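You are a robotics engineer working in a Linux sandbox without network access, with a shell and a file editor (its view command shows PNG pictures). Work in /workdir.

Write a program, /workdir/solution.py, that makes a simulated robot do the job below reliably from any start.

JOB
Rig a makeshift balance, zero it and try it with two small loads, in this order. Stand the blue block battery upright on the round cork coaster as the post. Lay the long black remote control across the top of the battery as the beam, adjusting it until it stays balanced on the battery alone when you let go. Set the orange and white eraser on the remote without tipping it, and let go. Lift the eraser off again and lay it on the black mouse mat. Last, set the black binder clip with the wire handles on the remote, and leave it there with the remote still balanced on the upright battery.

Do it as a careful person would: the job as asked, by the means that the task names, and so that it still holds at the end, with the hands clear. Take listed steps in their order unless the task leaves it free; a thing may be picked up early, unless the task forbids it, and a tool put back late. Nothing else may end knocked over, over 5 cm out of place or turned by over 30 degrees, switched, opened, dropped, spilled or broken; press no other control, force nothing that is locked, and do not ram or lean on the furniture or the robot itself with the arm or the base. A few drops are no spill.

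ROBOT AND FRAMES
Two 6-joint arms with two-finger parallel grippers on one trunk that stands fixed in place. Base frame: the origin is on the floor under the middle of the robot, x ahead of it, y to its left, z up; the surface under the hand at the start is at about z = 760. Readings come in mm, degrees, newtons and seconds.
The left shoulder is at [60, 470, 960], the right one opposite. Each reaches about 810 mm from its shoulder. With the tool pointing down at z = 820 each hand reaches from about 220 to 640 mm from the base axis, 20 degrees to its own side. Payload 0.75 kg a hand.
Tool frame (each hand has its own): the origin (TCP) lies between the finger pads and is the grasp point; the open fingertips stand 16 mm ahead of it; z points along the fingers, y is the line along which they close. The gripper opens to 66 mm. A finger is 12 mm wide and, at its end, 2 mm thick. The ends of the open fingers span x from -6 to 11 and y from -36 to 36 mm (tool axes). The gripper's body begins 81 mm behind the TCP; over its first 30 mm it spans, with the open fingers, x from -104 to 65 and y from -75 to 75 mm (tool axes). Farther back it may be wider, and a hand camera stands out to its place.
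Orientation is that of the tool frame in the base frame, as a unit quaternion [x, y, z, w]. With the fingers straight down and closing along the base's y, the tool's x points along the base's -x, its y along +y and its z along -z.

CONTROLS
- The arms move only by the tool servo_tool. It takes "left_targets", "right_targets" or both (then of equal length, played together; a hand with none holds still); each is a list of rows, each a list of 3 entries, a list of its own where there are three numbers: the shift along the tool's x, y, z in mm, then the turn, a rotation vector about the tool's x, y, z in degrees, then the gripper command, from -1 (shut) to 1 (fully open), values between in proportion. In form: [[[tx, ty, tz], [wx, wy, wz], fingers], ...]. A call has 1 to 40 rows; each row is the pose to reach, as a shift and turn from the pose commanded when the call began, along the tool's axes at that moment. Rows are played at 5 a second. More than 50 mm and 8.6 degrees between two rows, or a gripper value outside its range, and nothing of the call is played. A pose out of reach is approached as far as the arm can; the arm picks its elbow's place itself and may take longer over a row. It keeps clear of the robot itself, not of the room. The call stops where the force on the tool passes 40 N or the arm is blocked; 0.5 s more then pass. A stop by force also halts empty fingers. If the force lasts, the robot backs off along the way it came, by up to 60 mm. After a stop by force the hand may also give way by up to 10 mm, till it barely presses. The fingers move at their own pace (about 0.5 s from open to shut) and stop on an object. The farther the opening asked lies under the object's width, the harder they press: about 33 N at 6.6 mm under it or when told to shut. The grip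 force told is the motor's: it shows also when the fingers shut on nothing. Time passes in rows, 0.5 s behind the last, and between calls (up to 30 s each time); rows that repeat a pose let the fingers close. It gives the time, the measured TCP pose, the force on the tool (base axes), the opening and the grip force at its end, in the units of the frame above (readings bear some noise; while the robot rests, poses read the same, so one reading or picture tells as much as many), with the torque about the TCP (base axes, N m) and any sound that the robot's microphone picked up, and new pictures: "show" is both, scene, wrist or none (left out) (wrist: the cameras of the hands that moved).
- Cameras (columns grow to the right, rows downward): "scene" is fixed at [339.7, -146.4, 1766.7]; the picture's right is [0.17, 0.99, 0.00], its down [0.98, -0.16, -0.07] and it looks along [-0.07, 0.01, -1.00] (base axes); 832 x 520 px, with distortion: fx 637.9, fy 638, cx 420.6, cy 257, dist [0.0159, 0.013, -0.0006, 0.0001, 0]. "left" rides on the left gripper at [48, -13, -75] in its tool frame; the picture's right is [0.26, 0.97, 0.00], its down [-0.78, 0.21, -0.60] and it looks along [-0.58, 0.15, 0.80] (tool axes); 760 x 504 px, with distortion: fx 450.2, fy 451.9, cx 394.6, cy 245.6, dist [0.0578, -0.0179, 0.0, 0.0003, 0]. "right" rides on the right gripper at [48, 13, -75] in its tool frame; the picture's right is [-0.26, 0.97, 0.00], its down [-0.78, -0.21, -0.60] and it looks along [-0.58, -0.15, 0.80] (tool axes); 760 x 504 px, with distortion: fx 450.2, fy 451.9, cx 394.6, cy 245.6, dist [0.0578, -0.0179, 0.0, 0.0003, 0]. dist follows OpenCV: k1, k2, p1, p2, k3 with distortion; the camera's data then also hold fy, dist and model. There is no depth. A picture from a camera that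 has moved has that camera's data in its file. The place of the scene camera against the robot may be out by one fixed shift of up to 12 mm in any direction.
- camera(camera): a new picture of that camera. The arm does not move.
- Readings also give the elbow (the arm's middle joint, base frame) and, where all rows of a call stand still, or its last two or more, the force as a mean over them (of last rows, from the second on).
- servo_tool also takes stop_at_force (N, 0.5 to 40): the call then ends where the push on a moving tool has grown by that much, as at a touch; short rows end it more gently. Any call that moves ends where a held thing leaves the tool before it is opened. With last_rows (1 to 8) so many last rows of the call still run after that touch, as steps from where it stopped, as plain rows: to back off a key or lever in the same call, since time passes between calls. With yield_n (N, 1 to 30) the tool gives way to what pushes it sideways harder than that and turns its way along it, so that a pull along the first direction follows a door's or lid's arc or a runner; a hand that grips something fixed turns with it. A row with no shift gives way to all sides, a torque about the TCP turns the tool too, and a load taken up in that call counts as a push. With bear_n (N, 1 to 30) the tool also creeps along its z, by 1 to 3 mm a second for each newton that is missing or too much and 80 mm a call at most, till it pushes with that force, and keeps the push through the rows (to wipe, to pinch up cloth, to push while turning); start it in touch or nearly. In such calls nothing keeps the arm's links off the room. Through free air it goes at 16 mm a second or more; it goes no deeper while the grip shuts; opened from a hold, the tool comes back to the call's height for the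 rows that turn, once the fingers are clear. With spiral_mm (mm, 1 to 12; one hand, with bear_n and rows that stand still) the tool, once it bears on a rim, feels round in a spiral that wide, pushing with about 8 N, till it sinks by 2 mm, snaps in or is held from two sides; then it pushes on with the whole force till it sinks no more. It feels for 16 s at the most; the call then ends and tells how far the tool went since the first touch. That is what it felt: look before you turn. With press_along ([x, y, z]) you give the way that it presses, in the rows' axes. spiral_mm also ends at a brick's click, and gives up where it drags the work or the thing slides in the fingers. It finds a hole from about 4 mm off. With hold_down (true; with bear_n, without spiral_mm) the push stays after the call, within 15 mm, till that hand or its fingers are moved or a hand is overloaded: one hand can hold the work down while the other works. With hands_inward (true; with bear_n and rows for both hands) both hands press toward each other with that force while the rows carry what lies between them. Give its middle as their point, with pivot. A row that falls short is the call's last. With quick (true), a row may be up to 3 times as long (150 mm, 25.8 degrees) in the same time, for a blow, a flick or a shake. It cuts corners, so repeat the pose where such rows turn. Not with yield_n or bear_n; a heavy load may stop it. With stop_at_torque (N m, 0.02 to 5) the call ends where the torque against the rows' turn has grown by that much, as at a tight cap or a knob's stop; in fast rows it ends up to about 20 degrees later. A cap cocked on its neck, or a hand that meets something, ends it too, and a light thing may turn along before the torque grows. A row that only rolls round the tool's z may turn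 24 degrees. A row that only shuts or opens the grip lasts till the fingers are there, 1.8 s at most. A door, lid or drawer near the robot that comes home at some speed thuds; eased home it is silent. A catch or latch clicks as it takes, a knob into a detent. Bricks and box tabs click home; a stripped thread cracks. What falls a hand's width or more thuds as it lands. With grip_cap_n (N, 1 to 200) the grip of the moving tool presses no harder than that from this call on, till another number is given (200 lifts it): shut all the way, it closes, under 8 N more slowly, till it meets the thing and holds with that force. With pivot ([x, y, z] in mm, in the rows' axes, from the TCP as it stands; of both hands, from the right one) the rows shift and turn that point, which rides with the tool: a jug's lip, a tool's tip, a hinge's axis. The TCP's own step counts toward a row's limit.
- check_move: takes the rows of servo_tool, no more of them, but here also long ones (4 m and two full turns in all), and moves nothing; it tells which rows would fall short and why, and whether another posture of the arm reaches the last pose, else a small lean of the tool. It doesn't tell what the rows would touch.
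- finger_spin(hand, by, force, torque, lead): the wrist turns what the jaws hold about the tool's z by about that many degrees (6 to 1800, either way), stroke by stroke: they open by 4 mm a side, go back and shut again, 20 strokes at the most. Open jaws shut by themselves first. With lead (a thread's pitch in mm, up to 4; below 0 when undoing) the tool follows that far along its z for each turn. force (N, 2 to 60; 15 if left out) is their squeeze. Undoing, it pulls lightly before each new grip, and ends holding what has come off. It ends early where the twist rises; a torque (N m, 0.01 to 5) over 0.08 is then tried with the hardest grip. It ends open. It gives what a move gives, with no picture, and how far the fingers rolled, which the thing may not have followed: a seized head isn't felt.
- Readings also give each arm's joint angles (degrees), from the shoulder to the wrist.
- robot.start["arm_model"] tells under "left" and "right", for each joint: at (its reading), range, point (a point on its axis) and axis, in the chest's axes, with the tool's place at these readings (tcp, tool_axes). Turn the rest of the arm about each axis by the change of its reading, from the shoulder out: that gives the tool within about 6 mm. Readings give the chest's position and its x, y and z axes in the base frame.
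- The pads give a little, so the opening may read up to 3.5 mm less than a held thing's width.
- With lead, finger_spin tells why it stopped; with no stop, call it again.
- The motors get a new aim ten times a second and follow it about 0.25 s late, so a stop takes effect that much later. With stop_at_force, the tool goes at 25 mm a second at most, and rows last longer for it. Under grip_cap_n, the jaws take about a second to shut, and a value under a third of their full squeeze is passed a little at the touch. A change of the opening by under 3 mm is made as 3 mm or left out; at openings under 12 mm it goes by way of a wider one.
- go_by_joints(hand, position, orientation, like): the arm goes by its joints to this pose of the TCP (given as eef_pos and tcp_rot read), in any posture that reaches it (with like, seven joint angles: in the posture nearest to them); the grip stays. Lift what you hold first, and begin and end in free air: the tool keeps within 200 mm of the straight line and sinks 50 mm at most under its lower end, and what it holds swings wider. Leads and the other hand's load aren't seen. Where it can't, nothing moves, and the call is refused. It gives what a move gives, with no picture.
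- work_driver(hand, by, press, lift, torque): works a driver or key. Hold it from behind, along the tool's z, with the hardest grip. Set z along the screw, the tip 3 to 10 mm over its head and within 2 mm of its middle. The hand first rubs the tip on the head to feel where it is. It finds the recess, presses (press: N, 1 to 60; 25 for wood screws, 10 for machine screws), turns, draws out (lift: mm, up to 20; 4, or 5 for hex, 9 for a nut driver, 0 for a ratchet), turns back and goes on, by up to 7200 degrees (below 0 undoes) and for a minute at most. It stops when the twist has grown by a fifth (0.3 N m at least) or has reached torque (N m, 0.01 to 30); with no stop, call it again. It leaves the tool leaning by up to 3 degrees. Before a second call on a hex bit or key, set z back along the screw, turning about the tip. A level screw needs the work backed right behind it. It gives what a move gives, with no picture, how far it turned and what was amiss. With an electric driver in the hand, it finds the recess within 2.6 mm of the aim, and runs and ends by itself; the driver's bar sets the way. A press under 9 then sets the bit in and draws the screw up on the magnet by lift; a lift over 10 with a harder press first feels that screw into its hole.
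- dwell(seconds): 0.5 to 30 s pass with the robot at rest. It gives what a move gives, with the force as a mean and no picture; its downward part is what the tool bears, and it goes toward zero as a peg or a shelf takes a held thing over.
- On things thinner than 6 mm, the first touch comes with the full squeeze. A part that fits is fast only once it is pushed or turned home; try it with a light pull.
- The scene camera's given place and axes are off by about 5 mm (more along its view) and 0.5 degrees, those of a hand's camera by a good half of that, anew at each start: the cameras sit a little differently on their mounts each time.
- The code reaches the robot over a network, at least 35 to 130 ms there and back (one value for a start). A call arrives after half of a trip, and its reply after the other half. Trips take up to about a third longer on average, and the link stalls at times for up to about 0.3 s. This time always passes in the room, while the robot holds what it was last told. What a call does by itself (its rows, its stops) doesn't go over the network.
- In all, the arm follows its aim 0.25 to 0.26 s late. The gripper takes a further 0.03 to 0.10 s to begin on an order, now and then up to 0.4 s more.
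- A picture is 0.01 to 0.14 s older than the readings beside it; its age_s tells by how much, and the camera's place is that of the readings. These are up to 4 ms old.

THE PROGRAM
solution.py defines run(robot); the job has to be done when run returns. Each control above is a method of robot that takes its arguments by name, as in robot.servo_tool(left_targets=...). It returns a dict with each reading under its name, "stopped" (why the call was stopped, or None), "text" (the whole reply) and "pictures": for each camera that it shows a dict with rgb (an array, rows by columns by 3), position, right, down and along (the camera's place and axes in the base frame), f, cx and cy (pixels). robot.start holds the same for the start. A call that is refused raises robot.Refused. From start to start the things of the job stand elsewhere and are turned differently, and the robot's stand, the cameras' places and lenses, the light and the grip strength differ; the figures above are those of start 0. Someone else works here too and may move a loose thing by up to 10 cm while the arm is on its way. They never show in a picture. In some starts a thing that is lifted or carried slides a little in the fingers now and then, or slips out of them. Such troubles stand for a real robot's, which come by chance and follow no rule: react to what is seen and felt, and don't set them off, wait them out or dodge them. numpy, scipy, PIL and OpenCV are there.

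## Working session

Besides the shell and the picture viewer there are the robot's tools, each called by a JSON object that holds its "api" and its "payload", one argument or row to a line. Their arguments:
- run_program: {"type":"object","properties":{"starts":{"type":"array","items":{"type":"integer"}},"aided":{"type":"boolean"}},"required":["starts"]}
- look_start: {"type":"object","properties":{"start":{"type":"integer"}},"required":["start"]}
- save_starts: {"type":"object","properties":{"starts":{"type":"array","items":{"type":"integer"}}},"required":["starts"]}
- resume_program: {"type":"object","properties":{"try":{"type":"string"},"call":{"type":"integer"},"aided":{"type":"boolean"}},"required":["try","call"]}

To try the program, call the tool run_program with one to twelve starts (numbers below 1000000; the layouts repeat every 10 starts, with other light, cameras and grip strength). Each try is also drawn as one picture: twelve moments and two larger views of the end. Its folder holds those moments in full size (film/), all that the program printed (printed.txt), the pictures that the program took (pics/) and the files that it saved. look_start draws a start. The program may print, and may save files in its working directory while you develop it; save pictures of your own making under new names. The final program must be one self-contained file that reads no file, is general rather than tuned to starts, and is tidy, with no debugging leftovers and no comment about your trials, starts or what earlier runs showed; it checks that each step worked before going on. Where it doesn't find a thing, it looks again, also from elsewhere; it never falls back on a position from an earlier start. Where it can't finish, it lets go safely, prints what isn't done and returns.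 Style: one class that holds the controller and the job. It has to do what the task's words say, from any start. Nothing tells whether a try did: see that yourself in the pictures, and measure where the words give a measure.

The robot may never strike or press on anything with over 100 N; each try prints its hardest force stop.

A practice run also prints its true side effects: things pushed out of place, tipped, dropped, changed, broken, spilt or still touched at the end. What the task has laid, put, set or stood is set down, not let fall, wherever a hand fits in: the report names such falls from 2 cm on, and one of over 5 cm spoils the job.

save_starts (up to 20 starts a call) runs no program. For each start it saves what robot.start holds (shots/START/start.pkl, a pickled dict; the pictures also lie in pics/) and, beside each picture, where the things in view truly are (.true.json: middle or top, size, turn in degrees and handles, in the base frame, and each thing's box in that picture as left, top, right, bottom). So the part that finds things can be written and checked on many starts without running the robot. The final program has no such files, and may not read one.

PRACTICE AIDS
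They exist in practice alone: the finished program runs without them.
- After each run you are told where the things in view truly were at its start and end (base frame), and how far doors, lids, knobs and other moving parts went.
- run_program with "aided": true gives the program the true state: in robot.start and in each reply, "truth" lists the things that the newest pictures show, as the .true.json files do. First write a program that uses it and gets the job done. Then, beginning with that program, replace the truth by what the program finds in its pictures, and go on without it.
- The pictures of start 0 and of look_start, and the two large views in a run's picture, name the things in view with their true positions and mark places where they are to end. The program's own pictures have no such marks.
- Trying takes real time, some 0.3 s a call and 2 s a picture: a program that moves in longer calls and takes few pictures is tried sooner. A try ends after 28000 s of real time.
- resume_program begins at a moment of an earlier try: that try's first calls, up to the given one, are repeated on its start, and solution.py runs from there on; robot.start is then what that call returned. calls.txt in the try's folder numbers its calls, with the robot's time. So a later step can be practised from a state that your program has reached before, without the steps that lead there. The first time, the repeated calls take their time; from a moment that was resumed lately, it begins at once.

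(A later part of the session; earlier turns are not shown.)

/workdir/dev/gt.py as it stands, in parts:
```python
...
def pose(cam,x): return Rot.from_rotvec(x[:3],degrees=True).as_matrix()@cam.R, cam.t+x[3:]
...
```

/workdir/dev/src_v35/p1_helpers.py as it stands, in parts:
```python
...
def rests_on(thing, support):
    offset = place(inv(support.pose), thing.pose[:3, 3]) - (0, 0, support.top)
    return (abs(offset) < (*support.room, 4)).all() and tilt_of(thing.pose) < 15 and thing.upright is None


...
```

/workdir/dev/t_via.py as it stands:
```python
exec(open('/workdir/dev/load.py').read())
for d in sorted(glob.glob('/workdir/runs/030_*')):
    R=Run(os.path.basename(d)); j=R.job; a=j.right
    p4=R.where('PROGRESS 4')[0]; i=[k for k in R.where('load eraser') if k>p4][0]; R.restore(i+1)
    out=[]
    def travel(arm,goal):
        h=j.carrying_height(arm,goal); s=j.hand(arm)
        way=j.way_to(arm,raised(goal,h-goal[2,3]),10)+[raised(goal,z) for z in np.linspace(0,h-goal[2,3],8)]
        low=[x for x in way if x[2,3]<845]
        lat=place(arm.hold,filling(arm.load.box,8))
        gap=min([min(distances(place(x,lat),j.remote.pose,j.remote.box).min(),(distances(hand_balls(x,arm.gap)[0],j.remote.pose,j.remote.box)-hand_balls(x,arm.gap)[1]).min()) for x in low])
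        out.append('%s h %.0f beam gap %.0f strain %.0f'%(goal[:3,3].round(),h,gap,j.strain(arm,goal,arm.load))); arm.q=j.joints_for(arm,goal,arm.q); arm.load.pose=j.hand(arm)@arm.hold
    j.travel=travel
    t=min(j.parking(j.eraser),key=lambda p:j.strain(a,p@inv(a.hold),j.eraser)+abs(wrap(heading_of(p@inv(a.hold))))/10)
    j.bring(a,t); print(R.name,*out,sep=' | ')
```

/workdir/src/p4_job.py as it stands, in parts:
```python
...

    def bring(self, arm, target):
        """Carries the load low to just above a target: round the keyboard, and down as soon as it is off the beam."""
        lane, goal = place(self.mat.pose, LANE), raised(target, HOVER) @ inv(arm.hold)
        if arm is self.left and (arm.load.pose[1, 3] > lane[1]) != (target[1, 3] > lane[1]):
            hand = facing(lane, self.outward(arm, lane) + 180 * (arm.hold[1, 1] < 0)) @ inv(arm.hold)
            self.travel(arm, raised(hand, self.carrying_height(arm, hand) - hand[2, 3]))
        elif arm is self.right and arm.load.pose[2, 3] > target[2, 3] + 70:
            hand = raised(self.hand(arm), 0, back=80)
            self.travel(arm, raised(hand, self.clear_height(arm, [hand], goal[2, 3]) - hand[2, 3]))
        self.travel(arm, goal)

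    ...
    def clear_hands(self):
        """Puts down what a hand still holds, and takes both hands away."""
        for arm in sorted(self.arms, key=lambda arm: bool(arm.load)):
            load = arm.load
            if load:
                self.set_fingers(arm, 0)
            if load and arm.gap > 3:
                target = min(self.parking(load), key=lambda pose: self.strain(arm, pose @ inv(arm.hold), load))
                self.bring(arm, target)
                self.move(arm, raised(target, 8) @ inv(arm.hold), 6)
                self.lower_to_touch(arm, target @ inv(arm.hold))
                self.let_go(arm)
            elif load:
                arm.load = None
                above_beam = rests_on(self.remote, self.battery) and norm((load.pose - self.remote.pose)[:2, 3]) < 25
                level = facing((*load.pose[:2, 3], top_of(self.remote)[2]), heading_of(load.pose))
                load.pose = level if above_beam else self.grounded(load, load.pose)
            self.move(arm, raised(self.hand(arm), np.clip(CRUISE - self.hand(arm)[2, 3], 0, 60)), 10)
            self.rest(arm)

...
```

```bash
cd /workdir; python - <<'E'
p='src/p4_job.py'; s=open(p).read()
s=s.replace("elif arm is self.right and arm.load.pose[2, 3] > target[2, 3] + 70:","elif arm is self.right and self.over_beam(arm.load) and target[2, 3] < self.remote.pose[2, 3]:")
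s=s.replace('''    def bring(self, arm, target):''','''    def over_beam(self, load):
        return rests_on(self.remote, self.battery) and norm((load.pose - self.remote.pose)[:2, 3]) < 25

    def bring(self, arm, target):''')
old='''                above_beam = rests_on(self.remote, self.battery) and norm((load.pose - self.remote.pose)[:2, 3]) < 25
'''
assert old in s
s=s.replace(old,'').replace("load.pose = level if above_beam else","load.pose = level if self.over_beam(load) else")
open(p,'w').write(s)
E
awk 'length>120' src/*.py; python dev/t_via.py | head -4; dev/mk.sh; rm -rf dev/src_v35; cp -r src dev/src_v35; for r in 030_start183 030_start180 030_start179; do echo $r; grep -E "touch|clip" runs/$r/trace.txt | cut -c1-150 | tail -12; done
```

```text
030_start161 | [367.00 -55.00 798.00] h 855 beam gap 27 strain 0 | [ 421.00 -134.00  787.00] h 798 beam gap 31 strain 0
030_start165 | [421.00 -65.00 795.00] h 851 beam gap 31 strain 0 | [ 474.00 -134.00  785.00] h 795 beam gap 35 strain 0
030_start167 | [420.00 -68.00 796.00] h 853 beam gap 32 strain 0 | [ 472.00 -139.00  786.00] h 796 beam gap 35 strain 0
030_start174 | [368.00 -66.00 796.00] h 856 beam gap 29 strain 0 | [ 420.00 -136.00  786.00] h 796 beam gap 32 strain 0
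1464 solution.py
030_start183
273   584 touch 10 steps [ 0.9  0.5  4.4] > [-0.1 -0.2 -1.0]
284   616   spot right binder clip 0.91 at [ 333.8 -172.6  762.8] 91 tilt 0.0 | true-est [-0.7  0.4 -0.3] yaw -0 tilt 0
284   616 plan binder clip 0.00 cost 0 lean 15 heading 91>38 strain 0 0
284   616 plan binder clip 0.00 cost 0 lean 15 heading 91>38 strain 0 0
288   628   measure right binder clip 0.89 at [ 334.9 -172.1  763.0] 91 tilt 0.0 | true-est [-1.1  1.6 -0.5] yaw -0 tilt 0
293   636   measure right binder clip 0.82 at [ 335.0 -172.7  763.2] 91 tilt 0.1 | true-est [-0.5  1.6 -0.7] yaw -0 tilt 0
296   642   load binder clip gap 31.60 loose 0.79 at [ 333.5 -173.2  777.8] 91 tilt 0.5 | true-est [-0.1  1.1 -0.3] yaw -1 tilt 0
300   656   load binder clip gap 31.60 loose 0.63 at [432.4 -56.8 852.8] 38 tilt 4.7 | true-est [ 1.1  2.3 -4.2] yaw -1 tilt 5
EVENT 305 665s SLID binder clip [ 0.0  2.0 -4.0] tilt 0>4 yaw 0.0>-52.0 at [443.0, -49.0, 843.0]
320   676 touch 15 steps [ 1.2 -0.7  4.6] > [ 0.7 -0.6  1.8]
321   676   load binder clip gap 31.60 loose 0.65 at [434.1 -58.5 836.2] 38 tilt 4.6 | true-est [ 1.0  1.9 -3.7] yaw -1 tilt 5
330   704   spot right binder clip 0.81 at [433.8 -57.7 834.5] 39 tilt 5.3 | true-est [ 0.7  1.1 -1.9] yaw -1 tilt 4
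030_start180
202   422 touch 13 steps [ 1.3 -0.2  3.8] > [ 0.7 -0.0 -0.4]
243   499 touch 12 steps [ 1.6  1.6  4.1] > [ 0.3 -0.2 -1.4]
254   531   spot right binder clip 0.93 at [ 335.4 -174.3  762.9] 90 tilt 0.0 | true-est [-0.3  0.2 -0.4] yaw -0 tilt 0
254   531 plan binder clip 0.00 cost 0 lean 15 heading 90>36 strain 0 0
254   531 plan binder clip 0.00 cost 0 lean 15 heading 90>36 strain 0 0
258   542   measure right binder clip 0.87 at [ 336.1 -174.5  763.0] 90 tilt 0.0 | true-est [-0.1  1.0 -0.5] yaw -0 tilt 0
262   549   measure right binder clip 0.80 at [ 336.2 -174.8  763.1] 90 tilt 0.1 | true-est [ 0.2  1.1 -0.6] yaw -0 tilt 0
265   555   load binder clip gap 31.30 loose 0.81 at [ 336.5 -174.6  780.0] 90 tilt 0.1 | true-est [ 0.9  0.3  0.5] yaw -0 tilt 0
269   569   load binder clip gap 31.30 loose 0.74 at [436.2 -61.3 851.5] 36 tilt 4.7 | true-est [ 1.1  1.9 -1.9] yaw -1 tilt 4
285   585 touch 12 steps [ 0.1  0.4  3.3] > [ 0.8  0.0 -0.2]
286   585   load binder clip gap 31.30 loose 0.72 at [435.7 -61.0 834.5] 36 tilt 4.8 | true-est [ 1.3  1.1 -1.9] yaw -0 tilt 4
295   613   spot right binder clip 0.84 at [435.8 -60.4 833.6] 36 tilt 5.7 | true-est [ 0.1  1.2 -1.1] yaw -0 tilt 4
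030_start179
256   529   spot right binder clip 0.82 at [ 383.8 -178.0  762.9] 90 tilt 0.0 | true-est [-0.3  1.3 -0.4] yaw -0 tilt 0
256   529 plan binder clip 0.00 cost 1 lean 15 heading 90>39 strain 1 0
256   529 plan binder clip 0.00 cost 1 lean 15 heading 90>39 strain 1 0
260   540   measure right binder clip 0.86 at [ 383.6 -177.8  763.1] 90 tilt 0.0 | true-est [-0.5  1.2 -0.6] yaw -0 tilt 0
264   547   measure right binder clip 0.80 at [ 383.8 -178.2  763.7] 90 tilt 0.0 | true-est [-0.1  1.4 -1.2] yaw -0 tilt 0
267   553   load binder clip gap 31.40 loose 0.79 at [ 384.1 -178.8  779.9] 90 tilt 0.3 | true-est [-0.5  1.6 -0.4] yaw -0 tilt 0
270   566   load binder clip gap 31.40 loose 0.70 at [480.1 -63.4 852.9] 39 tilt 8.3 | true-est [ 1.9  1.5 -2.2] yaw -1 tilt 4
EVENT 270 566s refit binder clip [-0.7 -0.1  0.3  0.4  3.7  0.6]
EVENT 270 566s SLID binder clip [ 0.0  1.0  0.0] tilt 0>4 yaw 0.0>-51.0 at [489.0, -48.0, 859.0]
286   583 touch 12 steps [ 0.5  1.1  4.2] > [-0.8  0.5  0.1]
287   583   load binder clip gap 31.40 loose 0.77 at [478.4 -64.1 835.0] 39 tilt 5.1 | true-est [ 0.7  0.7 -1.4] yaw -0 tilt 1
296   610   spot right binder clip 0.80 at [480.5 -63.0 834.2] 39 tilt 5.9 | true-est [ 0.6  0.7 -1.7] yaw -0 tilt 4
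```

```bash
cd /workdir; cat $(ls src/p[0-9]*.py | LC_ALL=C sort) > solution.py; python3 -m py_compile solution.py; wc -l solution.py; grep -nE "truth|open\(|pickle|print\(" solution.py; python -m pyflakes solution.py 2>&1 | head
```

```text
1323 solution.py
1311:                print(f'Setback: {trouble}')
1318:            print(f'The hands could not be taken away: {trouble}')
1319:        print('The job is done.' if done == len(STEPS) else 'Not done: ' + '; '.join(STEPS[done:]) + '.')
python3.13: No module named pyflakes
```

{"api": "run_program", "payload": {
  "starts": [200,201,202,203,204,205,206,207,208,209]
}}

```text
start 200: the program ran to its end; ended at 596 s after 283 calls; force stops 0; side effects: none; picture: runs/034_start200/film.png
truly, at the start (base frame, mm): block battery middle [410.0, -180.0, 787.0], turned -90.0 degrees; coaster middle [430.0, -60.0, 766.0], turned -90.0 degrees; remote control middle [290.0, 168.0, 769.0], turned 175.0 degrees; eraser middle [330.0, -50.0, 769.0], turned -90.0 degrees; mouse mat middle [422.0, -143.0, 761.0], turned -91.0 degrees; binder clip middle [330.0, -160.0, 771.0], turned 0.0 degrees; number pad dot key middle [360.0, 66.0, 785.0], slid to -0.0 (shut 0.0, open 4.0); number pad zero key middle [360.0, 95.0, 785.0], slid to -0.0 (shut 0.0, open 4.0); number pad three key middle [379.0, 66.0, 786.0], slid to -0.0 (shut 0.0, open 4.0); number pad two key middle [379.0, 85.0, 786.0], slid to -0.0 (shut 0.0, open 4.0); number pad enter key middle [370.0, 47.0, 786.0], slid to -0.0 (shut 0.0, open 4.0); number pad one key middle [379.0, 104.0, 786.0], slid to -0.0 (shut 0.0, open 4.0); number pad six key middle [398.0, 67.0, 787.0], slid to -0.0 (shut 0.0, open 4.0); number pad five key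 middle [398.0, 86.0, 787.0], slid to -0.0 (shut 0.0, open 4.0); number pad four key middle [398.0, 105.0, 787.0], slid to -0.0 (shut 0.0, open 4.0); right key middle [359.0, 128.0, 785.0], slid to -0.0 (shut 0.0, open 4.0)
truly, at the end (base frame, mm): block battery middle [432.0, -58.0, 793.0], turned -53.0 degrees; coaster middle [431.0, -59.0, 766.0], turned -90.0 degrees; remote control middle [431.0, -55.0, 826.0], turned -142.0 degrees; eraser middle [423.0, -187.0, 769.0], turned 180.0 degrees; mouse mat middle [422.0, -142.0, 761.0], turned -91.0 degrees; binder clip middle [441.0, -48.0, 841.0], turned -52.0 degrees; space key middle [357.0, 335.0, 785.0], slid to -0.0 (shut 0.0, open 4.0); second alt key middle [358.0, 264.0, 785.0], slid to -0.0 (shut 0.0, open 4.0); n key middle [377.0, 319.0, 786.0], slid to -0.0 (shut 0.0, open 4.0); m key middle [377.0, 300.0, 786.0], slid to -0.0 (shut 0.0, open 4.0); b key middle [376.0, 338.0, 786.0], slid to -0.0 (shut 0.0, open 4.0); comma key middle [377.0, 281.0, 786.0], slid to -0.0 (shut 0.0, open 4.0); fn key middle [358.0, 240.0, 785.0], slid to -0.0 (shut 0.0, open 4.0); v key middle [376.0, 357.0, 786.0], slid to -0.0 (shut 0.0, open 4.0); dot key middle [377.0, 262.0, 786.0], slid to -0.0 (shut 0.0, open 4.0); j key middle [396.0, 309.0, 787.0], slid to -0.0 (shut 0.0, open 4.0)
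truly, parts that move: number pad dot key slides from 0 (shut) to 4 (open) mm: -0 at the start, -0 to -0 on the way, -0 at the end; number pad zero key slides from 0 (shut) to 4 (open) mm: -0 at the start, -0 to -0 on the way, -0 at the end; number pad three key slides from 0 (shut) to 4 (open) mm: -0 at the start, -0 to -0 on the way, -0 at the end; number pad two key slides from 0 (shut) to 4 (open) mm: -0 at the start, -0 to -0 on the way, -0 at the end; number pad enter key slides from 0 (shut) to 4 (open) mm: -0 at the start, -0 to -0 on the way, -0 at the end; number pad one key slides from 0 (shut) to 4 (open) mm: -0 at the start, -0 to -0 on the way, -0 at the end; number pad six key slides from 0 (shut) to 4 (open) mm: -0 at the start, -0 to -0 on the way, -0 at the end; number pad five key slides from 0 (shut) to 4 (open) mm: -0 at the start, -0 to -0 on the way, -0 at the end
The job is done.

start 201: the program ran to its end; ended at 679 s after 314 calls; force stops 0; side effects: none; picture: runs/034_start201/film.png
truly, at the start (base frame, mm): block battery middle [410.0, -130.0, 787.0], turned -90.0 degrees; coaster middle [430.0, -10.0, 766.0], turned -90.0 degrees; remote control middle [274.0, 205.0, 769.0], turned 5.0 degrees; eraser middle [330.0, 0.0, 769.0], turned -90.0 degrees; mouse mat middle [421.0, -93.0, 761.0], turned -91.0 degrees; binder clip middle [330.0, -110.0, 771.0], turned 0.0 degrees; computer glass door middle [549.0, -281.0, 996.0], turned to 0.0 degrees (shut 0.0, open 48.0); number pad dot key middle [360.0, 116.0, 785.0], slid to -0.0 (shut 0.0, open 4.0); number pad enter key middle [370.0, 97.0, 786.0], slid to -0.0 (shut 0.0, open 4.0); number pad zero key middle [360.0, 145.0, 785.0], slid to -0.0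 (shut 0.0, open 4.0); number pad three key middle [379.0, 116.0, 786.0], slid to -0.0 (shut 0.0, open 4.0); number pad two key middle [379.0, 135.0, 786.0], slid to -0.0 (shut 0.0, open 4.0); number pad six key middle [398.0, 116.0, 787.0], slid to -0.0 (shut 0.0, open 4.0); number pad one key middle [379.0, 154.0, 786.0], slid to -0.0 (shut 0.0, open 4.0); number pad plus key middle [408.0, 97.0, 788.0], slid to -0.0 (shut 0.0, open 4.0); number pad five key middle [398.0, 135.0, 787.0], slid to -0.0 (shut 0.0, open 4.0)
truly, at the end (base frame, mm): block battery middle [431.0, -9.0, 793.0], turned -52.0 degrees; coaster middle [430.0, -10.0, 766.0], turned -90.0 degrees; remote control middle [431.0, -7.0, 826.0], turned 38.0 degrees; eraser middle [421.0, -138.0, 769.0], turned 180.0 degrees; mouse mat middle [422.0, -93.0, 761.0], turned -91.0 degrees; binder clip middle [420.0, -16.0, 841.0], turned 127.0 degrees; second alt key middle [358.0, 314.0, 785.0], slid to -0.0 (shut 0.0, open 4.0); fn key middle [358.0, 290.0, 785.0], slid to -0.0 (shut 0.0, open 4.0); menu key middle [359.0, 266.0, 785.0], slid to -0.0 (shut 0.0, open 4.0); dot key middle [377.0, 312.0, 786.0], slid to -0.0 (shut 0.0, open 4.0); slash key middle [377.0, 292.0, 786.0], slid to -0.0 (shut 0.0, open 4.0); comma key middle [377.0, 331.0, 786.0], slid to -0.0 (shut 0.0, open 4.0); second ctrl key middle [359.0, 242.0, 785.0], slid to -0.0 (shut 0.0, open 4.0); m key middle [377.0, 350.0, 786.0], slid to -0.0 (shut 0.0, open 4.0); second shift key middle [378.0, 257.0, 786.0], slid to -0.0 (shut 0.0, open 4.0); space key middle [358.0, 385.0, 785.0], slid to -0.0 (shut 0.0, open 4.0)
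truly, parts that move: computer glass door turns from 0 (shut) to 48 (open) degrees: 0 at the start, 0 to 0 on the way, 0 at the end; number pad dot key slides from 0 (shut) to 4 (open) mm: -0 at the start, -0 to -0 on the way, -0 at the end; number pad enter key slides from 0 (shut) to 4 (open) mm: -0 at the start, -0 to -0 on the way, -0 at the end; number pad zero key slides from 0 (shut) to 4 (open) mm: -0 at the start, -0 to -0 on the way, -0 at the end; number pad three key slides from 0 (shut) to 4 (open) mm: -0 at the start, -0 to -0 on the way, -0 at the end; number pad two key slides from 0 (shut) to 4 (open) mm: -0 at the start, -0 to -0 on the way, -0 at the end; number pad six key slides from 0 (shut) to 4 (open) mm: -0 at the start, -0 to -0 on the way, -0 at the end; number pad one key slides from 0 (shut) to 4 (open) mm: -0 at the start, -0 to -0 on the way, -0 at the end
Setback: the binder clip is not where it was
The job is done.

start 202: the program ran to its end; ended at 699 s after 324 calls; force stops 0; side effects: none; picture: runs/034_start202/film.png
truly, at the start (base frame, mm): block battery middle [460.0, -180.0, 787.0], turned -90.0 degrees; coaster middle [480.0, -60.0, 766.0], turned -90.0 degrees; remote control middle [323.0, 170.0, 769.0], turned -175.0 degrees; eraser middle [380.0, -50.0, 769.0], turned -90.0 degrees; mouse mat middle [471.0, -143.0, 761.0], turned -91.0 degrees; binder clip middle [380.0, -160.0, 771.0], turned 0.0 degrees; number pad dot key middle [410.0, 66.0, 785.0], slid to -0.0 (shut 0.0, open 4.0); number pad enter key middle [420.0, 47.0, 786.0], slid to -0.0 (shut 0.0, open 4.0); number pad zero key middle [410.0, 95.0, 785.0], slid to -0.0 (shut 0.0, open 4.0); number pad three key middle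 [429.0, 66.0, 786.0], slid to -0.0 (shut 0.0, open 4.0); number pad two key middle [429.0, 85.0, 786.0], slid to -0.0 (shut 0.0, open 4.0); number pad one key middle [429.0, 104.0, 786.0], slid to -0.0 (shut 0.0, open 4.0); right key middle [409.0, 128.0, 785.0], slid to -0.0 (shut 0.0, open 4.0); number pad six key middle [448.0, 66.0, 787.0], slid to -0.0 (shut 0.0, open 4.0); number pad five key middle [448.0, 85.0, 787.0], slid to -0.0 (shut 0.0, open 4.0); number pad plus key middle [458.0, 47.0, 788.0], slid to -0.0 (shut 0.0, open 4.0)
truly, at the end (base frame, mm): block battery middle [482.0, -59.0, 793.0], turned -50.0 degrees; coaster middle [480.0, -60.0, 766.0], turned -90.0 degrees; remote control middle [480.0, -57.0, 826.0], turned -140.0 degrees; eraser middle [472.0, -187.0, 769.0], turned 179.0 degrees; mouse mat middle [472.0, -142.0, 761.0], turned -91.0 degrees; binder clip middle [490.0, -49.0, 841.0], turned -50.0 degrees; space key middle [408.0, 335.0, 785.0], slid to -0.0 (shut 0.0, open 4.0); second alt key middle [408.0, 264.0, 785.0], slid to -0.0 (shut 0.0, open 4.0); fn key middle [408.0, 240.0, 785.0], slid to -0.0 (shut 0.0, open 4.0); n key middle [427.0, 319.0, 786.0], slid to -0.0 (shut 0.0, open 4.0); m key middle [427.0, 300.0, 786.0], slid to -0.0 (shut 0.0, open 4.0); b key middle [427.0, 338.0, 786.0], slid to -0.0 (shut 0.0, open 4.0); comma key middle [427.0, 281.0, 786.0], slid to -0.0 (shut 0.0, open 4.0); v key middle [426.0, 357.0, 786.0], slid to -0.0 (shut 0.0, open 4.0); dot key middle [427.0, 261.0, 786.0], slid to -0.0 (shut 0.0, open 4.0); menu key middle [409.0, 216.0, 785.0], slid to -0.0 (shut 0.0, open 4.0)
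truly, parts that move: number pad dot key slides from 0 (shut) to 4 (open) mm: -0 at the start, -0 to -0 on the way, -0 at the end; number pad enter key slides from 0 (shut) to 4 (open) mm: -0 at the start, -0 to -0 on the way, -0 at the end; number pad zero key slides from 0 (shut) to 4 (open) mm: -0 at the start, -0 to -0 on the way, -0 at the end; number pad three key slides from 0 (shut) to 4 (open) mm: -0 at the start, -0 to -0 on the way, -0 at the end; number pad two key slides from 0 (shut) to 4 (open) mm: -0 at the start, -0 to -0 on the way, -0 at the end; number pad one key slides from 0 (shut) to 4 (open) mm: -0 at the start, -0 to -0 on the way, -0 at the end; right key slides from 0 (shut) to 4 (open) mm: -0 at the start, -0 to -0 on the way, -0 at the end; number pad six key slides from 0 (shut) to 4 (open) mm: -0 at the start, -0 to -0 on the way, -0 at the end
Setback: stopped in row 8 (right hand): the held thing left the tool; the commanded pose is now the measured one
The job is done.

start 203: the program ran to its end; ended at 649 s after 304 calls; force stops 0; side effects: none; picture: runs/034_start203/film.png
truly, at the start (base frame, mm): block battery middle [410.0, -180.0, 787.0], turned -90.0 degrees; coaster middle [430.0, -60.0, 766.0], turned -90.0 degrees; remote control middle [283.0, 124.0, 769.0], turned 13.0 degrees; eraser middle [330.0, -50.0, 769.0], turned -90.0 degrees; mouse mat middle [421.0, -143.0, 761.0], turned -91.0 degrees; binder clip middle [330.0, -160.0, 771.0], turned 0.0 degrees; number pad enter key middle [370.0, 47.0, 786.0], slid to -0.0 (shut 0.0, open 4.0); number pad dot key middle [360.0, 66.0, 785.0], slid to -0.0 (shut 0.0, open 4.0); number pad three key middle [379.0, 66.0, 786.0], slid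 to -0.0 (shut 0.0, open 4.0); number pad plus key middle [408.0, 47.0, 788.0], slid to -0.0 (shut 0.0, open 4.0); number pad six key middle [398.0, 66.0, 787.0], slid to -0.0 (shut 0.0, open 4.0); number pad two key middle [379.0, 85.0, 786.0], slid to -0.0 (shut 0.0, open 4.0); number pad nine key middle [417.0, 67.0, 788.0], slid to -0.0 (shut 0.0, open 4.0); number pad five key middle [398.0, 85.0, 787.0], slid to -0.0 (shut 0.0, open 4.0); number pad zero key middle [360.0, 95.0, 785.0], slid to -0.0 (shut 0.0, open 4.0); number pad minus key middle [436.0, 48.0, 790.0], slid to -0.0 (shut 0.0, open 4.0)
truly, at the end (base frame, mm): block battery middle [432.0, -58.0, 793.0], turned -53.0 degrees; coaster middle [430.0, -60.0, 766.0], turned -90.0 degrees; remote control middle [431.0, -58.0, 826.0], turned 37.0 degrees; eraser middle [423.0, -187.0, 769.0], turned 179.0 degrees; mouse mat middle [422.0, -142.0, 761.0], turned -91.0 degrees; binder clip middle [442.0, -49.0, 841.0], turned -54.0 degrees; space key middle [358.0, 335.0, 785.0], slid to -0.0 (shut 0.0, open 4.0); second alt key middle [358.0, 264.0, 785.0], slid to -0.0 (shut 0.0, open 4.0); m key middle [377.0, 300.0, 786.0], slid to -0.0 (shut 0.0, open 4.0); n key middle [377.0, 319.0, 786.0], slid to -0.0 (shut 0.0, open 4.0); comma key middle [377.0, 281.0, 786.0], slid to -0.0 (shut 0.0, open 4.0); b key middle [377.0, 338.0, 786.0], slid to -0.0 (shut 0.0, open 4.0); fn key middle [358.0, 240.0, 785.0], slid to -0.0 (shut 0.0, open 4.0); dot key middle [377.0, 262.0, 786.0], slid to -0.0 (shut 0.0, open 4.0); v key middle [376.0, 357.0, 786.0], slid to -0.0 (shut 0.0, open 4.0); j key middle [396.0, 309.0, 787.0], slid to -0.0 (shut 0.0, open 4.0)
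truly, parts that move: number pad enter key slides from 0 (shut) to 4 (open) mm: -0 at the start, -0 to -0 on the way, -0 at the end; number pad dot key slides from 0 (shut) to 4 (open) mm: -0 at the start, -0 to -0 on the way, -0 at the end; number pad three key slides from 0 (shut) to 4 (open) mm: -0 at the start, -0 to -0 on the way, -0 at the end; number pad plus key slides from 0 (shut) to 4 (open) mm: -0 at the start, -0 to -0 on the way, -0 at the end; number pad six key slides from 0 (shut) to 4 (open) mm: -0 at the start, -0 to -0 on the way, -0 at the end; number pad two key slides from 0 (shut) to 4 (open) mm: -0 at the start, -0 to -0 on the way, -0 at the end; number pad nine key slides from 0 (shut) to 4 (open) mm: -0 at the start, -0 to -0 on the way, -0 at the end; number pad five key slides from 0 (shut) to 4 (open) mm: -0 at the start, -0 to -0 on the way, -0 at the end
Setback: stopped in row 6 (right hand): the held thing left the tool; the commanded pose is now the measured one
The job is done.

start 204: the program ran to its end; ended at 604 s after 286 calls; force stops 0; side effects: none; picture: runs/034_start204/film.png
truly, at the start (base frame, mm): block battery middle [410.0, -130.0, 787.0], turned -90.0 degrees; coaster middle [430.0, -10.0, 766.0], turned -90.0 degrees; remote control middle [279.0, 190.0, 769.0], turned -172.0 degrees; eraser middle [330.0, 0.0, 769.0], turned -90.0 degrees; mouse mat middle [421.0, -93.0, 761.0], turned -91.0 degrees; binder clip middle [330.0, -110.0, 771.0], turned 0.0 degrees; computer glass door middle [549.0, -281.0, 996.0], turned to 0.0 degrees (shut 0.0, open 48.0); back thumb button middle [489.0, -157.0, 784.0], slid to -0.0 (shut 0.0, open 1.0); forward thumb button middle [488.0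, -141.0, 784.0], slid to -0.0 (shut 0.0, open 1.0); number pad dot key middle [360.0, 116.0, 785.0], slid to -0.0 (shut 0.0, open 4.0); number pad enter key middle [370.0, 97.0, 786.0], slid to -0.0 (shut 0.0, open 4.0); number pad zero key middle [360.0, 145.0, 785.0], slid to -0.0 (shut 0.0, open 4.0); number pad three key middle [379.0, 116.0, 786.0], slid to -0.0 (shut 0.0, open 4.0); left mouse button middle [502.0, -119.0, 789.0], slid to -0.0 (shut 0.0, open 1.0); number pad two key middle [379.0, 135.0, 786.0], slid to -0.0 (shut 0.0, open 4.0); number pad one key middle [379.0, 154.0, 786.0], slid to -0.0 (shut 0.0, open 4.0)
truly, at the end (base frame, mm): block battery middle [430.0, -9.0, 793.0], turned -50.0 degrees; coaster middle [431.0, -10.0, 766.0], turned -90.0 degrees; remote control middle [431.0, -8.0, 826.0], turned -140.0 degrees; eraser middle [422.0, -138.0, 769.0], turned -180.0 degrees; mouse mat middle [422.0, -92.0, 761.0], turned -91.0 degrees; binder clip middle [438.0, -1.0, 841.0], turned -50.0 degrees; second alt key middle [358.0, 314.0, 785.0], slid to -0.0 (shut 0.0, open 4.0); fn key middle [358.0, 290.0, 785.0], slid to -0.0 (shut 0.0, open 4.0); menu key middle [359.0, 266.0, 785.0], slid to -0.0 (shut 0.0, open 4.0); dot key middle [377.0, 312.0, 786.0], slid to -0.0 (shut 0.0, open 4.0); slash key middle [377.0, 292.0, 786.0], slid to -0.0 (shut 0.0, open 4.0); comma key middle [377.0, 331.0, 786.0], slid to -0.0 (shut 0.0, open 4.0); second ctrl key middle [359.0, 242.0, 785.0], slid to -0.0 (shut 0.0, open 4.0); m key middle [377.0, 350.0, 786.0], slid to -0.0 (shut 0.0, open 4.0); space key middle [358.0, 385.0, 785.0], slid to -0.0 (shut 0.0, open 4.0); second shift key middle [378.0, 257.0, 786.0], slid to -0.0 (shut 0.0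, open 4.0)
truly, parts that move: computer glass door turns from 0 (shut) to 48 (open) degrees: 0 at the start, 0 to 0 on the way, 0 at the end; back thumb button slides from 0 (shut) to 1 (open) mm: -0 at the start, -0 to -0 on the way, -0 at the end; forward thumb button slides from 0 (shut) to 1 (open) mm: -0 at the start, -0 to -0 on the way, -0 at the end; number pad dot key slides from 0 (shut) to 4 (open) mm: -0 at the start, -0 to -0 on the way, -0 at the end; number pad enter key slides from 0 (shut) to 4 (open) mm: -0 at the start, -0 to -0 on the way, -0 at the end; number pad zero key slides from 0 (shut) to 4 (open) mm: -0 at the start, -0 to -0 on the way, -0 at the end; number pad three key slides from 0 (shut) to 4 (open) mm: -0 at the start, -0 to -0 on the way, -0 at the end; left mouse button slides from 0 (shut) to 1 (open) mm: -0 at the start, -0 to -0 on the way, -0 at the end
The job is done.

start 205: the program ran to its end; ended at 612 s after 278 calls; force stops 0; side effects: none; picture: runs/034_start205/film.png
truly, at the start (base frame, mm): block battery middle [460.0, -130.0, 787.0], turned -90.0 degrees; coaster middle [480.0, -10.0, 766.0], turned -90.0 degrees; remote control middle [336.0, 164.0, 769.0], turned -179.0 degrees; eraser middle [380.0, 0.0, 769.0], turned -90.0 degrees; mouse mat middle [471.0, -93.0, 761.0], turned -91.0 degrees; binder clip middle [380.0, -110.0, 771.0], turned 0.0 degrees; number pad dot key middle [410.0, 116.0, 785.0], slid to -0.0 (shut 0.0, open 4.0); number pad zero key middle [410.0, 145.0, 785.0], slid to -0.0 (shut 0.0, open 4.0); number pad enter key middle [420.0, 97.0, 786.0], slid to -0.0 (shut 0.0, open 4.0); number pad three key middle [429.0, 116.0, 786.0], slid to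 -0.0 (shut 0.0, open 4.0); number pad two key middle [429.0, 135.0, 786.0], slid to -0.0 (shut 0.0, open 4.0); right key middle [409.0, 178.0, 785.0], slid to -0.0 (shut 0.0, open 4.0); number pad one key middle [429.0, 154.0, 786.0], slid to -0.0 (shut 0.0, open 4.0); number pad six key middle [448.0, 116.0, 787.0], slid to -0.0 (shut 0.0, open 4.0); number pad five key middle [448.0, 135.0, 787.0], slid to -0.0 (shut 0.0, open 4.0); down key middle [409.0, 197.0, 785.0], slid to -0.0 (shut 0.0, open 4.0)
truly, at the end (base frame, mm): block battery middle [480.0, -9.0, 793.0], turned -50.0 degrees; coaster middle [480.0, -10.0, 766.0], turned -90.0 degrees; remote control middle [479.0, -8.0, 826.0], turned -140.0 degrees; eraser middle [472.0, -137.0, 769.0], turned -180.0 degrees; mouse mat middle [472.0, -92.0, 761.0], turned -91.0 degrees; binder clip middle [490.0, 0.0, 841.0], turned -50.0 degrees; second alt key middle [408.0, 314.0, 785.0], slid to -0.0 (shut 0.0, open 4.0); fn key middle [408.0, 290.0, 785.0], slid to -0.0 (shut 0.0, open 4.0); menu key middle [409.0, 266.0, 785.0], slid to -0.0 (shut 0.0, open 4.0); second ctrl key middle [409.0, 242.0, 785.0], slid to -0.0 (shut 0.0, open 4.0); dot key middle [427.0, 311.0, 786.0], slid to -0.0 (shut 0.0, open 4.0); slash key middle [427.0, 292.0, 786.0], slid to -0.0 (shut 0.0, open 4.0); comma key middle [427.0, 331.0, 786.0], slid to -0.0 (shut 0.0, open 4.0); space key middle [408.0, 385.0, 785.0], slid to -0.0 (shut 0.0, open 4.0); m key middle [427.0, 350.0, 786.0], slid to -0.0 (shut 0.0, open 4.0); second shift key middle [428.0, 257.0, 786.0], slid to -0.0 (shut 0.0, open 4.0)
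truly, parts that move: number pad dot key slides from 0 (shut) to 4 (open) mm: -0 at the start, -0 to -0 on the way, -0 at the end; number pad zero key slides from 0 (shut) to 4 (open) mm: -0 at the start, -0 to -0 on the way, -0 at the end; number pad enter key slides from 0 (shut) to 4 (open) mm: -0 at the start, -0 to -0 on the way, -0 at the end; number pad three key slides from 0 (shut) to 4 (open) mm: -0 at the start, -0 to -0 on the way, -0 at the end; number pad two key slides from 0 (shut) to 4 (open) mm: -0 at the start, -0 to -0 on the way, -0 at the end; right key slides from 0 (shut) to 4 (open) mm: -0 at the start, -0 to -0 on the way, -0 at the end; number pad one key slides from 0 (shut) to 4 (open) mm: -0 at the start, -0 to -0 on the way, -0 at the end; number pad six key slides from 0 (shut) to 4 (open) mm: -0 at the start, -0 to -0 on the way, -0 at the end
The job is done.

start 206: the program ran to its end; ended at 586 s after 282 calls; force stops 0; side effects: none; picture: runs/034_start206/film.png
truly, at the start (base frame, mm): block battery middle [410.0, -130.0, 787.0], turned -90.0 degrees; coaster middle [430.0, -10.0, 766.0], turned -90.0 degrees; remote control middle [285.0, 171.0, 769.0], turned 175.0 degrees; eraser middle [330.0, 0.0, 769.0], turned -90.0 degrees; mouse mat middle [421.0, -93.0, 761.0], turned -91.0 degrees; binder clip middle [330.0, -110.0, 771.0], turned 0.0 degrees; computer glass door middle [549.0, -281.0, 996.0], turned to 0.0 degrees (shut 0.0, open 48.0); number pad enter key middle [370.0, 97.0, 786.0], slid to -0.0 (shut 0.0, open 4.0); number pad dot key middle [360.0, 116.0, 785.0], slid to -0.0 (shut 0.0, open 4.0); back thumb button middle [489.0, -157.0, 784.0], slid to -0.0 (shut 0.0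, open 1.0); forward thumb button middle [488.0, -141.0, 784.0], slid to -0.0 (shut 0.0, open 1.0); number pad three key middle [379.0, 116.0, 786.0], slid to -0.0 (shut 0.0, open 4.0); number pad zero key middle [360.0, 145.0, 785.0], slid to -0.0 (shut 0.0, open 4.0); number pad two key middle [379.0, 135.0, 786.0], slid to -0.0 (shut 0.0, open 4.0); number pad six key middle [398.0, 116.0, 787.0], slid to -0.0 (shut 0.0, open 4.0); number pad plus key middle [408.0, 97.0, 788.0], slid to -0.0 (shut 0.0, open 4.0)
truly, at the end (base frame, mm): block battery middle [432.0, -9.0, 793.0], turned -50.0 degrees; coaster middle [430.0, -10.0, 766.0], turned -90.0 degrees; remote control middle [432.0, -8.0, 826.0], turned -140.0 degrees; eraser middle [421.0, -137.0, 769.0], turned -180.0 degrees; mouse mat middle [422.0, -93.0, 761.0], turned -91.0 degrees; binder clip middle [441.0, 0.0, 841.0], turned -50.0 degrees; second alt key middle [358.0, 314.0, 785.0], slid to -0.0 (shut 0.0, open 4.0); fn key middle [358.0, 290.0, 785.0], slid to -0.0 (shut 0.0, open 4.0); menu key middle [359.0, 266.0, 785.0], slid to -0.0 (shut 0.0, open 4.0); dot key middle [377.0, 312.0, 786.0], slid to -0.0 (shut 0.0, open 4.0); slash key middle [377.0, 292.0, 786.0], slid to -0.0 (shut 0.0, open 4.0); second ctrl key middle [359.0, 242.0, 785.0], slid to -0.0 (shut 0.0, open 4.0); second shift key middle [378.0, 257.0, 786.0], slid to -0.0 (shut 0.0, open 4.0); quote key middle [397.0, 283.0, 787.0], slid to -0.0 (shut 0.0, open 4.0); left key middle [359.0, 216.0, 785.0], slid to -0.0 (shut 0.0, open 4.0); enter key middle [397.0, 252.0, 787.0], slid to -0.0 (shut 0.0, open 4.0)
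truly, parts that move: computer glass door turns from 0 (shut) to 48 (open) degrees: 0 at the start, 0 to 0 on the way, 0 at the end; number pad enter key slides from 0 (shut) to 4 (open) mm: -0 at the start, -0 to -0 on the way, -0 at the end; number pad dot key slides from 0 (shut) to 4 (open) mm: -0 at the start, -0 to -0 on the way, -0 at the end; back thumb button slides from 0 (shut) to 1 (open) mm: -0 at the start, -0 to -0 on the way, -0 at the end; forward thumb button slides from 0 (shut) to 1 (open) mm: -0 at the start, -0 to -0 on the way, -0 at the end; number pad three key slides from 0 (shut) to 4 (open) mm: -0 at the start, -0 to -0 on the way, -0 at the end; number pad zero key slides from 0 (shut) to 4 (open) mm: -0 at the start, -0 to -0 on the way, -0 at the end; number pad two key slides from 0 (shut) to 4 (open) mm: -0 at the start, -0 to -0 on the way, -0 at the end
The job is done.

start 207: the program ran to its end; ended at 620 s after 288 calls; force stops 0; side effects: none; picture: runs/034_start207/film.png
truly, at the start (base frame, mm): block battery middle [460.0, -130.0, 787.0], turned -90.0 degrees; coaster middle [480.0, -10.0, 766.0], turned -90.0 degrees; remote control middle [330.0, 177.0, 769.0], turned 5.0 degrees; eraser middle [380.0, 0.0, 769.0], turned -90.0 degrees; mouse mat middle [471.0, -93.0, 761.0], turned -91.0 degrees; binder clip middle [380.0, -110.0, 771.0], turned 0.0 degrees; number pad dot key middle [410.0, 116.0, 785.0], slid to -0.0 (shut 0.0, open 4.0); number pad zero key middle [410.0, 145.0, 785.0], slid to -0.0 (shut 0.0, open 4.0); number pad enter key middle [420.0, 97.0, 786.0], slid to -0.0 (shut 0.0, open 4.0); right key middle [409.0, 178.0, 785.0], slid to -0.0 (shut 0.0, open 4.0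); number pad two key middle [429.0, 135.0, 786.0], slid to -0.0 (shut 0.0, open 4.0); number pad three key middle [429.0, 116.0, 786.0], slid to -0.0 (shut 0.0, open 4.0); number pad one key middle [429.0, 154.0, 786.0], slid to -0.0 (shut 0.0, open 4.0); down key middle [409.0, 197.0, 785.0], slid to -0.0 (shut 0.0, open 4.0); number pad five key middle [448.0, 135.0, 787.0], slid to -0.0 (shut 0.0, open 4.0); number pad six key middle [448.0, 116.0, 787.0], slid to -0.0 (shut 0.0, open 4.0)
truly, at the end (base frame, mm): block battery middle [481.0, -9.0, 793.0], turned -49.0 degrees; coaster middle [480.0, -10.0, 766.0], turned -90.0 degrees; remote control middle [480.0, -7.0, 826.0], turned 41.0 degrees; eraser middle [473.0, -137.0, 769.0], turned -180.0 degrees; mouse mat middle [472.0, -93.0, 761.0], turned -91.0 degrees; binder clip middle [489.0, 0.0, 841.0], turned -49.0 degrees; second alt key middle [408.0, 314.0, 785.0], slid to -0.0 (shut 0.0, open 4.0); fn key middle [408.0, 290.0, 785.0], slid to -0.0 (shut 0.0, open 4.0); menu key middle [409.0, 266.0, 785.0], slid to -0.0 (shut 0.0, open 4.0); second ctrl key middle [409.0, 242.0, 785.0], slid to -0.0 (shut 0.0, open 4.0); dot key middle [427.0, 311.0, 786.0], slid to -0.0 (shut 0.0, open 4.0); slash key middle [427.0, 292.0, 786.0], slid to -0.0 (shut 0.0, open 4.0); second shift key middle [428.0, 257.0, 786.0], slid to -0.0 (shut 0.0, open 4.0); left key middle [409.0, 216.0, 785.0], slid to -0.0 (shut 0.0, open 4.0); quote key middle [447.0, 283.0, 787.0], slid to -0.0 (shut 0.0, open 4.0); down key middle [409.0, 197.0, 785.0], slid to -0.0 (shut 0.0, open 4.0)
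truly, parts that move: number pad dot key slides from 0 (shut) to 4 (open) mm: -0 at the start, -0 to -0 on the way, -0 at the end; number pad zero key slides from 0 (shut) to 4 (open) mm: -0 at the start, -0 to -0 on the way, -0 at the end; number pad enter key slides from 0 (shut) to 4 (open) mm: -0 at the start, -0 to -0 on the way, -0 at the end; right key slides from 0 (shut) to 4 (open) mm: -0 at the start, -0 to -0 on the way, -0 at the end; number pad two key slides from 0 (shut) to 4 (open) mm: -0 at the start, -0 to -0 on the way, -0 at the end; number pad three key slides from 0 (shut) to 4 (open) mm: -0 at the start, -0 to -0 on the way, -0 at the end; number pad one key slides from 0 (shut) to 4 (open) mm: -0 at the start, -0 to -0 on the way, -0 at the end; down key slides from 0 (shut) to 4 (open) mm: -0 at the start, -0 to -0 on the way, -0 at the end
The job is done.

start 208: the program ran to its end; ended at 614 s after 280 calls; force stops 0; side effects: none; picture: runs/034_start208/film.png
truly, at the start (base frame, mm): block battery middle [460.0, -130.0, 787.0], turned -90.0 degrees; coaster middle [480.0, -10.0, 766.0], turned -90.0 degrees; remote control middle [329.0, 173.0, 769.0], turned -169.0 degrees; eraser middle [380.0, 0.0, 769.0], turned -90.0 degrees; mouse mat middle [471.0, -93.0, 761.0], turned -91.0 degrees; binder clip middle [380.0, -110.0, 771.0], turned 0.0 degrees; number pad dot key middle [410.0, 116.0, 785.0], slid to -0.0 (shut 0.0, open 4.0); number pad enter key middle [420.0, 97.0, 786.0], slid to -0.0 (shut 0.0, open 4.0); number pad zero key middle [410.0, 145.0, 785.0], slid to -0.0 (shut 0.0, open 4.0); number pad three key middle [429.0, 116.0, 786.0], slid to -0.0 (shut 0.0, open 4.0); number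 pad two key middle [429.0, 135.0, 786.0], slid to -0.0 (shut 0.0, open 4.0); number pad one key middle [429.0, 154.0, 786.0], slid to -0.0 (shut 0.0, open 4.0); right key middle [409.0, 178.0, 785.0], slid to -0.0 (shut 0.0, open 4.0); number pad six key middle [448.0, 116.0, 787.0], slid to -0.0 (shut 0.0, open 4.0); number pad five key middle [448.0, 135.0, 787.0], slid to -0.0 (shut 0.0, open 4.0); number pad plus key middle [458.0, 97.0, 788.0], slid to -0.0 (shut 0.0, open 4.0)
truly, at the end (base frame, mm): block battery middle [481.0, -9.0, 793.0], turned -49.0 degrees; coaster middle [481.0, -9.0, 766.0], turned -90.0 degrees; remote control middle [481.0, -8.0, 826.0], turned -139.0 degrees; eraser middle [471.0, -138.0, 769.0], turned 180.0 degrees; mouse mat middle [472.0, -92.0, 761.0], turned -91.0 degrees; binder clip middle [491.0, 1.0, 841.0], turned -49.0 degrees; second alt key middle [408.0, 314.0, 785.0], slid to -0.0 (shut 0.0, open 4.0); fn key middle [408.0, 290.0, 785.0], slid to -0.0 (shut 0.0, open 4.0); menu key middle [409.0, 266.0, 785.0], slid to -0.0 (shut 0.0, open 4.0); second ctrl key middle [409.0, 242.0, 785.0], slid to -0.0 (shut 0.0, open 4.0); dot key middle [427.0, 311.0, 786.0], slid to -0.0 (shut 0.0, open 4.0); slash key middle [427.0, 292.0, 786.0], slid to -0.0 (shut 0.0, open 4.0); comma key middle [427.0, 331.0, 786.0], slid to -0.0 (shut 0.0, open 4.0); space key middle [408.0, 385.0, 785.0], slid to -0.0 (shut 0.0, open 4.0); second shift key middle [428.0, 257.0, 786.0], slid to -0.0 (shut 0.0, open 4.0); left key middle [409.0, 216.0, 785.0], slid to -0.0 (shut 0.0, open 4.0)
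truly, parts that move: number pad dot key slides from 0 (shut) to 4 (open) mm: -0 at the start, -0 to -0 on the way, -0 at the end; number pad enter key slides from 0 (shut) to 4 (open) mm: -0 at the start, -0 to -0 on the way, -0 at the end; number pad zero key slides from 0 (shut) to 4 (open) mm: -0 at the start, -0 to -0 on the way, -0 at the end; number pad three key slides from 0 (shut) to 4 (open) mm: -0 at the start, -0 to -0 on the way, -0 at the end; number pad two key slides from 0 (shut) to 4 (open) mm: -0 at the start, -0 to -0 on the way, -0 at the end; number pad one key slides from 0 (shut) to 4 (open) mm: -0 at the start, -0 to -0 on the way, -0 at the end; right key slides from 0 (shut) to 4 (open) mm: -0 at the start, -0 to -0 on the way, -0 at the end; number pad six key slides from 0 (shut) to 4 (open) mm: -0 at the start, -0 to -0 on the way, -0 at the end
The job is done.

start 209: the program ran to its end; ended at 627 s after 297 calls; force stops 0; side effects: none; picture: runs/034_start209/film.png
truly, at the start (base frame, mm): block battery middle [460.0, -180.0, 787.0], turned -90.0 degrees; coaster middle [480.0, -60.0, 766.0], turned -90.0 degrees; remote control middle [330.0, 121.0, 769.0], turned -10.0 degrees; eraser middle [380.0, -50.0, 769.0], turned -90.0 degrees; mouse mat middle [472.0, -143.0, 761.0], turned -91.0 degrees; binder clip middle [380.0, -160.0, 771.0], turned 0.0 degrees; number pad dot key middle [410.0, 66.0, 785.0], slid to -0.0 (shut 0.0, open 4.0); number pad enter key middle [420.0, 47.0, 786.0], slid to -0.0 (shut 0.0, open 4.0); number pad zero key middle [410.0, 95.0, 785.0], slid to -0.0 (shut 0.0, open 4.0); number pad three key middle [429.0, 66.0, 786.0], slid to -0.0 (shut 0.0, open 4.0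); number pad two key middle [429.0, 85.0, 786.0], slid to -0.0 (shut 0.0, open 4.0); number pad one key middle [429.0, 104.0, 786.0], slid to -0.0 (shut 0.0, open 4.0); right key middle [409.0, 128.0, 785.0], slid to -0.0 (shut 0.0, open 4.0); number pad six key middle [448.0, 67.0, 787.0], slid to -0.0 (shut 0.0, open 4.0); number pad five key middle [448.0, 86.0, 787.0], slid to -0.0 (shut 0.0, open 4.0); number pad plus key middle [458.0, 48.0, 788.0], slid to -0.0 (shut 0.0, open 4.0)
truly, at the end (base frame, mm): block battery middle [481.0, -59.0, 793.0], turned -52.0 degrees; coaster middle [480.0, -60.0, 766.0], turned -90.0 degrees; remote control middle [480.0, -58.0, 826.0], turned 38.0 degrees; eraser middle [471.0, -187.0, 769.0], turned -180.0 degrees; mouse mat middle [472.0, -142.0, 761.0], turned -91.0 degrees; binder clip middle [490.0, -49.0, 841.0], turned -52.0 degrees; space key middle [407.0, 335.0, 785.0], slid to -0.0 (shut 0.0, open 4.0); second alt key middle [408.0, 264.0, 785.0], slid to -0.0 (shut 0.0, open 4.0); n key middle [427.0, 319.0, 786.0], slid to -0.0 (shut 0.0, open 4.0); m key middle [427.0, 300.0, 786.0], slid to -0.0 (shut 0.0, open 4.0); fn key middle [408.0, 240.0, 785.0], slid to -0.0 (shut 0.0, open 4.0); b key middle [426.0, 338.0, 786.0], slid to -0.0 (shut 0.0, open 4.0); comma key middle [427.0, 281.0, 786.0], slid to -0.0 (shut 0.0, open 4.0); v key middle [426.0, 357.0, 786.0], slid to -0.0 (shut 0.0, open 4.0); dot key middle [427.0, 262.0, 786.0], slid to -0.0 (shut 0.0, open 4.0); alt key middle [407.0, 407.0, 785.0], slid to -0.0 (shut 0.0, open 4.0)
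truly, parts that move: number pad dot key slides from 0 (shut) to 4 (open) mm: -0 at the start, -0 to -0 on the way, -0 at the end; number pad enter key slides from 0 (shut) to 4 (open) mm: -0 at the start, -0 to -0 on the way, -0 at the end; number pad zero key slides from 0 (shut) to 4 (open) mm: -0 at the start, -0 to -0 on the way, -0 at the end; number pad three key slides from 0 (shut) to 4 (open) mm: -0 at the start, -0 to -0 on the way, -0 at the end; number pad two key slides from 0 (shut) to 4 (open) mm: -0 at the start, -0 to -0 on the way, -0 at the end; number pad one key slides from 0 (shut) to 4 (open) mm: -0 at the start, -0 to -0 on the way, -0 at the end; right key slides from 0 (shut) to 4 (open) mm: -0 at the start, -0 to -0 on the way, -0 at the end; number pad six key slides from 0 (shut) to 4 (open) mm: -0 at the start, -0 to -0 on the way, -0 at the end
The job is done.
```

```bash
cd /workdir; cp solution.py dev/solution_v35_final.py; ls runs/034_start200/pics | tr '\n' ' '; ls runs/034_start200/film; cat dev/mont.py; for r in 201 202 203; do ls runs/034_start$r/pics/*.png | wc -l; done; head -5 runs/034_start202/calls.txt
```

```text
000_left.json 000_left.png 000_right.json 000_right.png 000_scene.json 000_scene.png 009_scene.json 009_scene.png 012_left.json 012_left.png 014_left.json 014_left.png 017_left.json 017_left.png 021_left.json 021_left.png 024_left.json 024_left.png 029_left.json 029_left.png 033_left.json 033_left.png 037_right.json 037_right.png 040_right.json 040_right.png 044_right.json 044_right.png 046_right.json 046_right.png 050_right.json 050_right.png 055_right.json 055_right.png 059_right.json 059_right.png 064_right.json 064_right.png 068_right.json 068_right.png 071_right.json 071_right.png 074_right.json 074_right.png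 079_right.json 079_right.png 086_right.json 086_right.png 090_right.json 090_right.png 094_right.json 094_right.png 112_right.json 112_right.png 119_right.json 119_right.png 126_left.json 126_left.png 129_left.json 129_left.png 133_left.json 133_left.png 137_left.json 137_left.png 149_left.json 149_left.png 159_left.json 159_left.png 160_right.json 160_right.png 176_left.json 176_left.png 177_right.json 177_right.png 185_right.json 185_right.png 187_right.json 187_right.png 191_right.json 191_right.png 197_right.json 197_right.png 200_right.json 200_right.png 204_right.json 204_right.png 222_right.json 222_right.png 227_right.json 227_right.png 230_right.json 230_right.png 232_right.json 232_right.png 235_right.json 235_right.png 240_right.json 240_right.png 243_right.json 243_right.png 248_right.json 248_right.png 263_right.json 263_right.png 269_right.json 269_right.png 271_right.json 271_right.png 274_right.json 274_right.png 279_right.json 279_right.png 284_right.json 284_right.png 287_right.json 287_right.png 292_right.json 292_right.png 310_right.json 310_right.png 316_right.json 316_right.png 318_right.json 318_right.png 320_right.json 320_right.png 00_0s.png
01_34s.png
02_62s.png
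03_87s.png
04_117s.png
05_153s.png
06_196s.png
07_255s.png
08_323s.png
09_389s.png
10_486s.png
11_596s.png
import sys,cv2,numpy as np
def mont(ims,out,cols=2,scale=1.):
    h=max(i.shape[0] for i in ims); w=max(i.shape[1] for i in ims)
    ims=[cv2.copyMakeBorder(i,0,h-i.shape[0],0,w-i.shape[1],cv2.BORDER_CONSTANT) for i in ims]
    while len(ims)%cols: ims.append(np.zeros_like(ims[0]))
    m=np.vstack([np.hstack(ims[i:i+cols]) for i in range(0,len(ims),cols)])
    if scale!=1: m=cv2.resize(m,None,fx=scale,fy=scale,interpolation=cv2.INTER_AREA if scale<1 else cv2.INTER_CUBIC)
    cv2.imwrite(out,m)
if __name__=='__main__':
    mont([cv2.imread(f) for f in sys.argv[4:]],sys.argv[1],int(sys.argv[2]),float(sys.argv[3]))
68
67
68
1 1.6 s servo_tool
2 3.9 s servo_tool
3 9.2 s servo_tool
4 10.8 s servo_tool
5 14.0 s servo_tool
```

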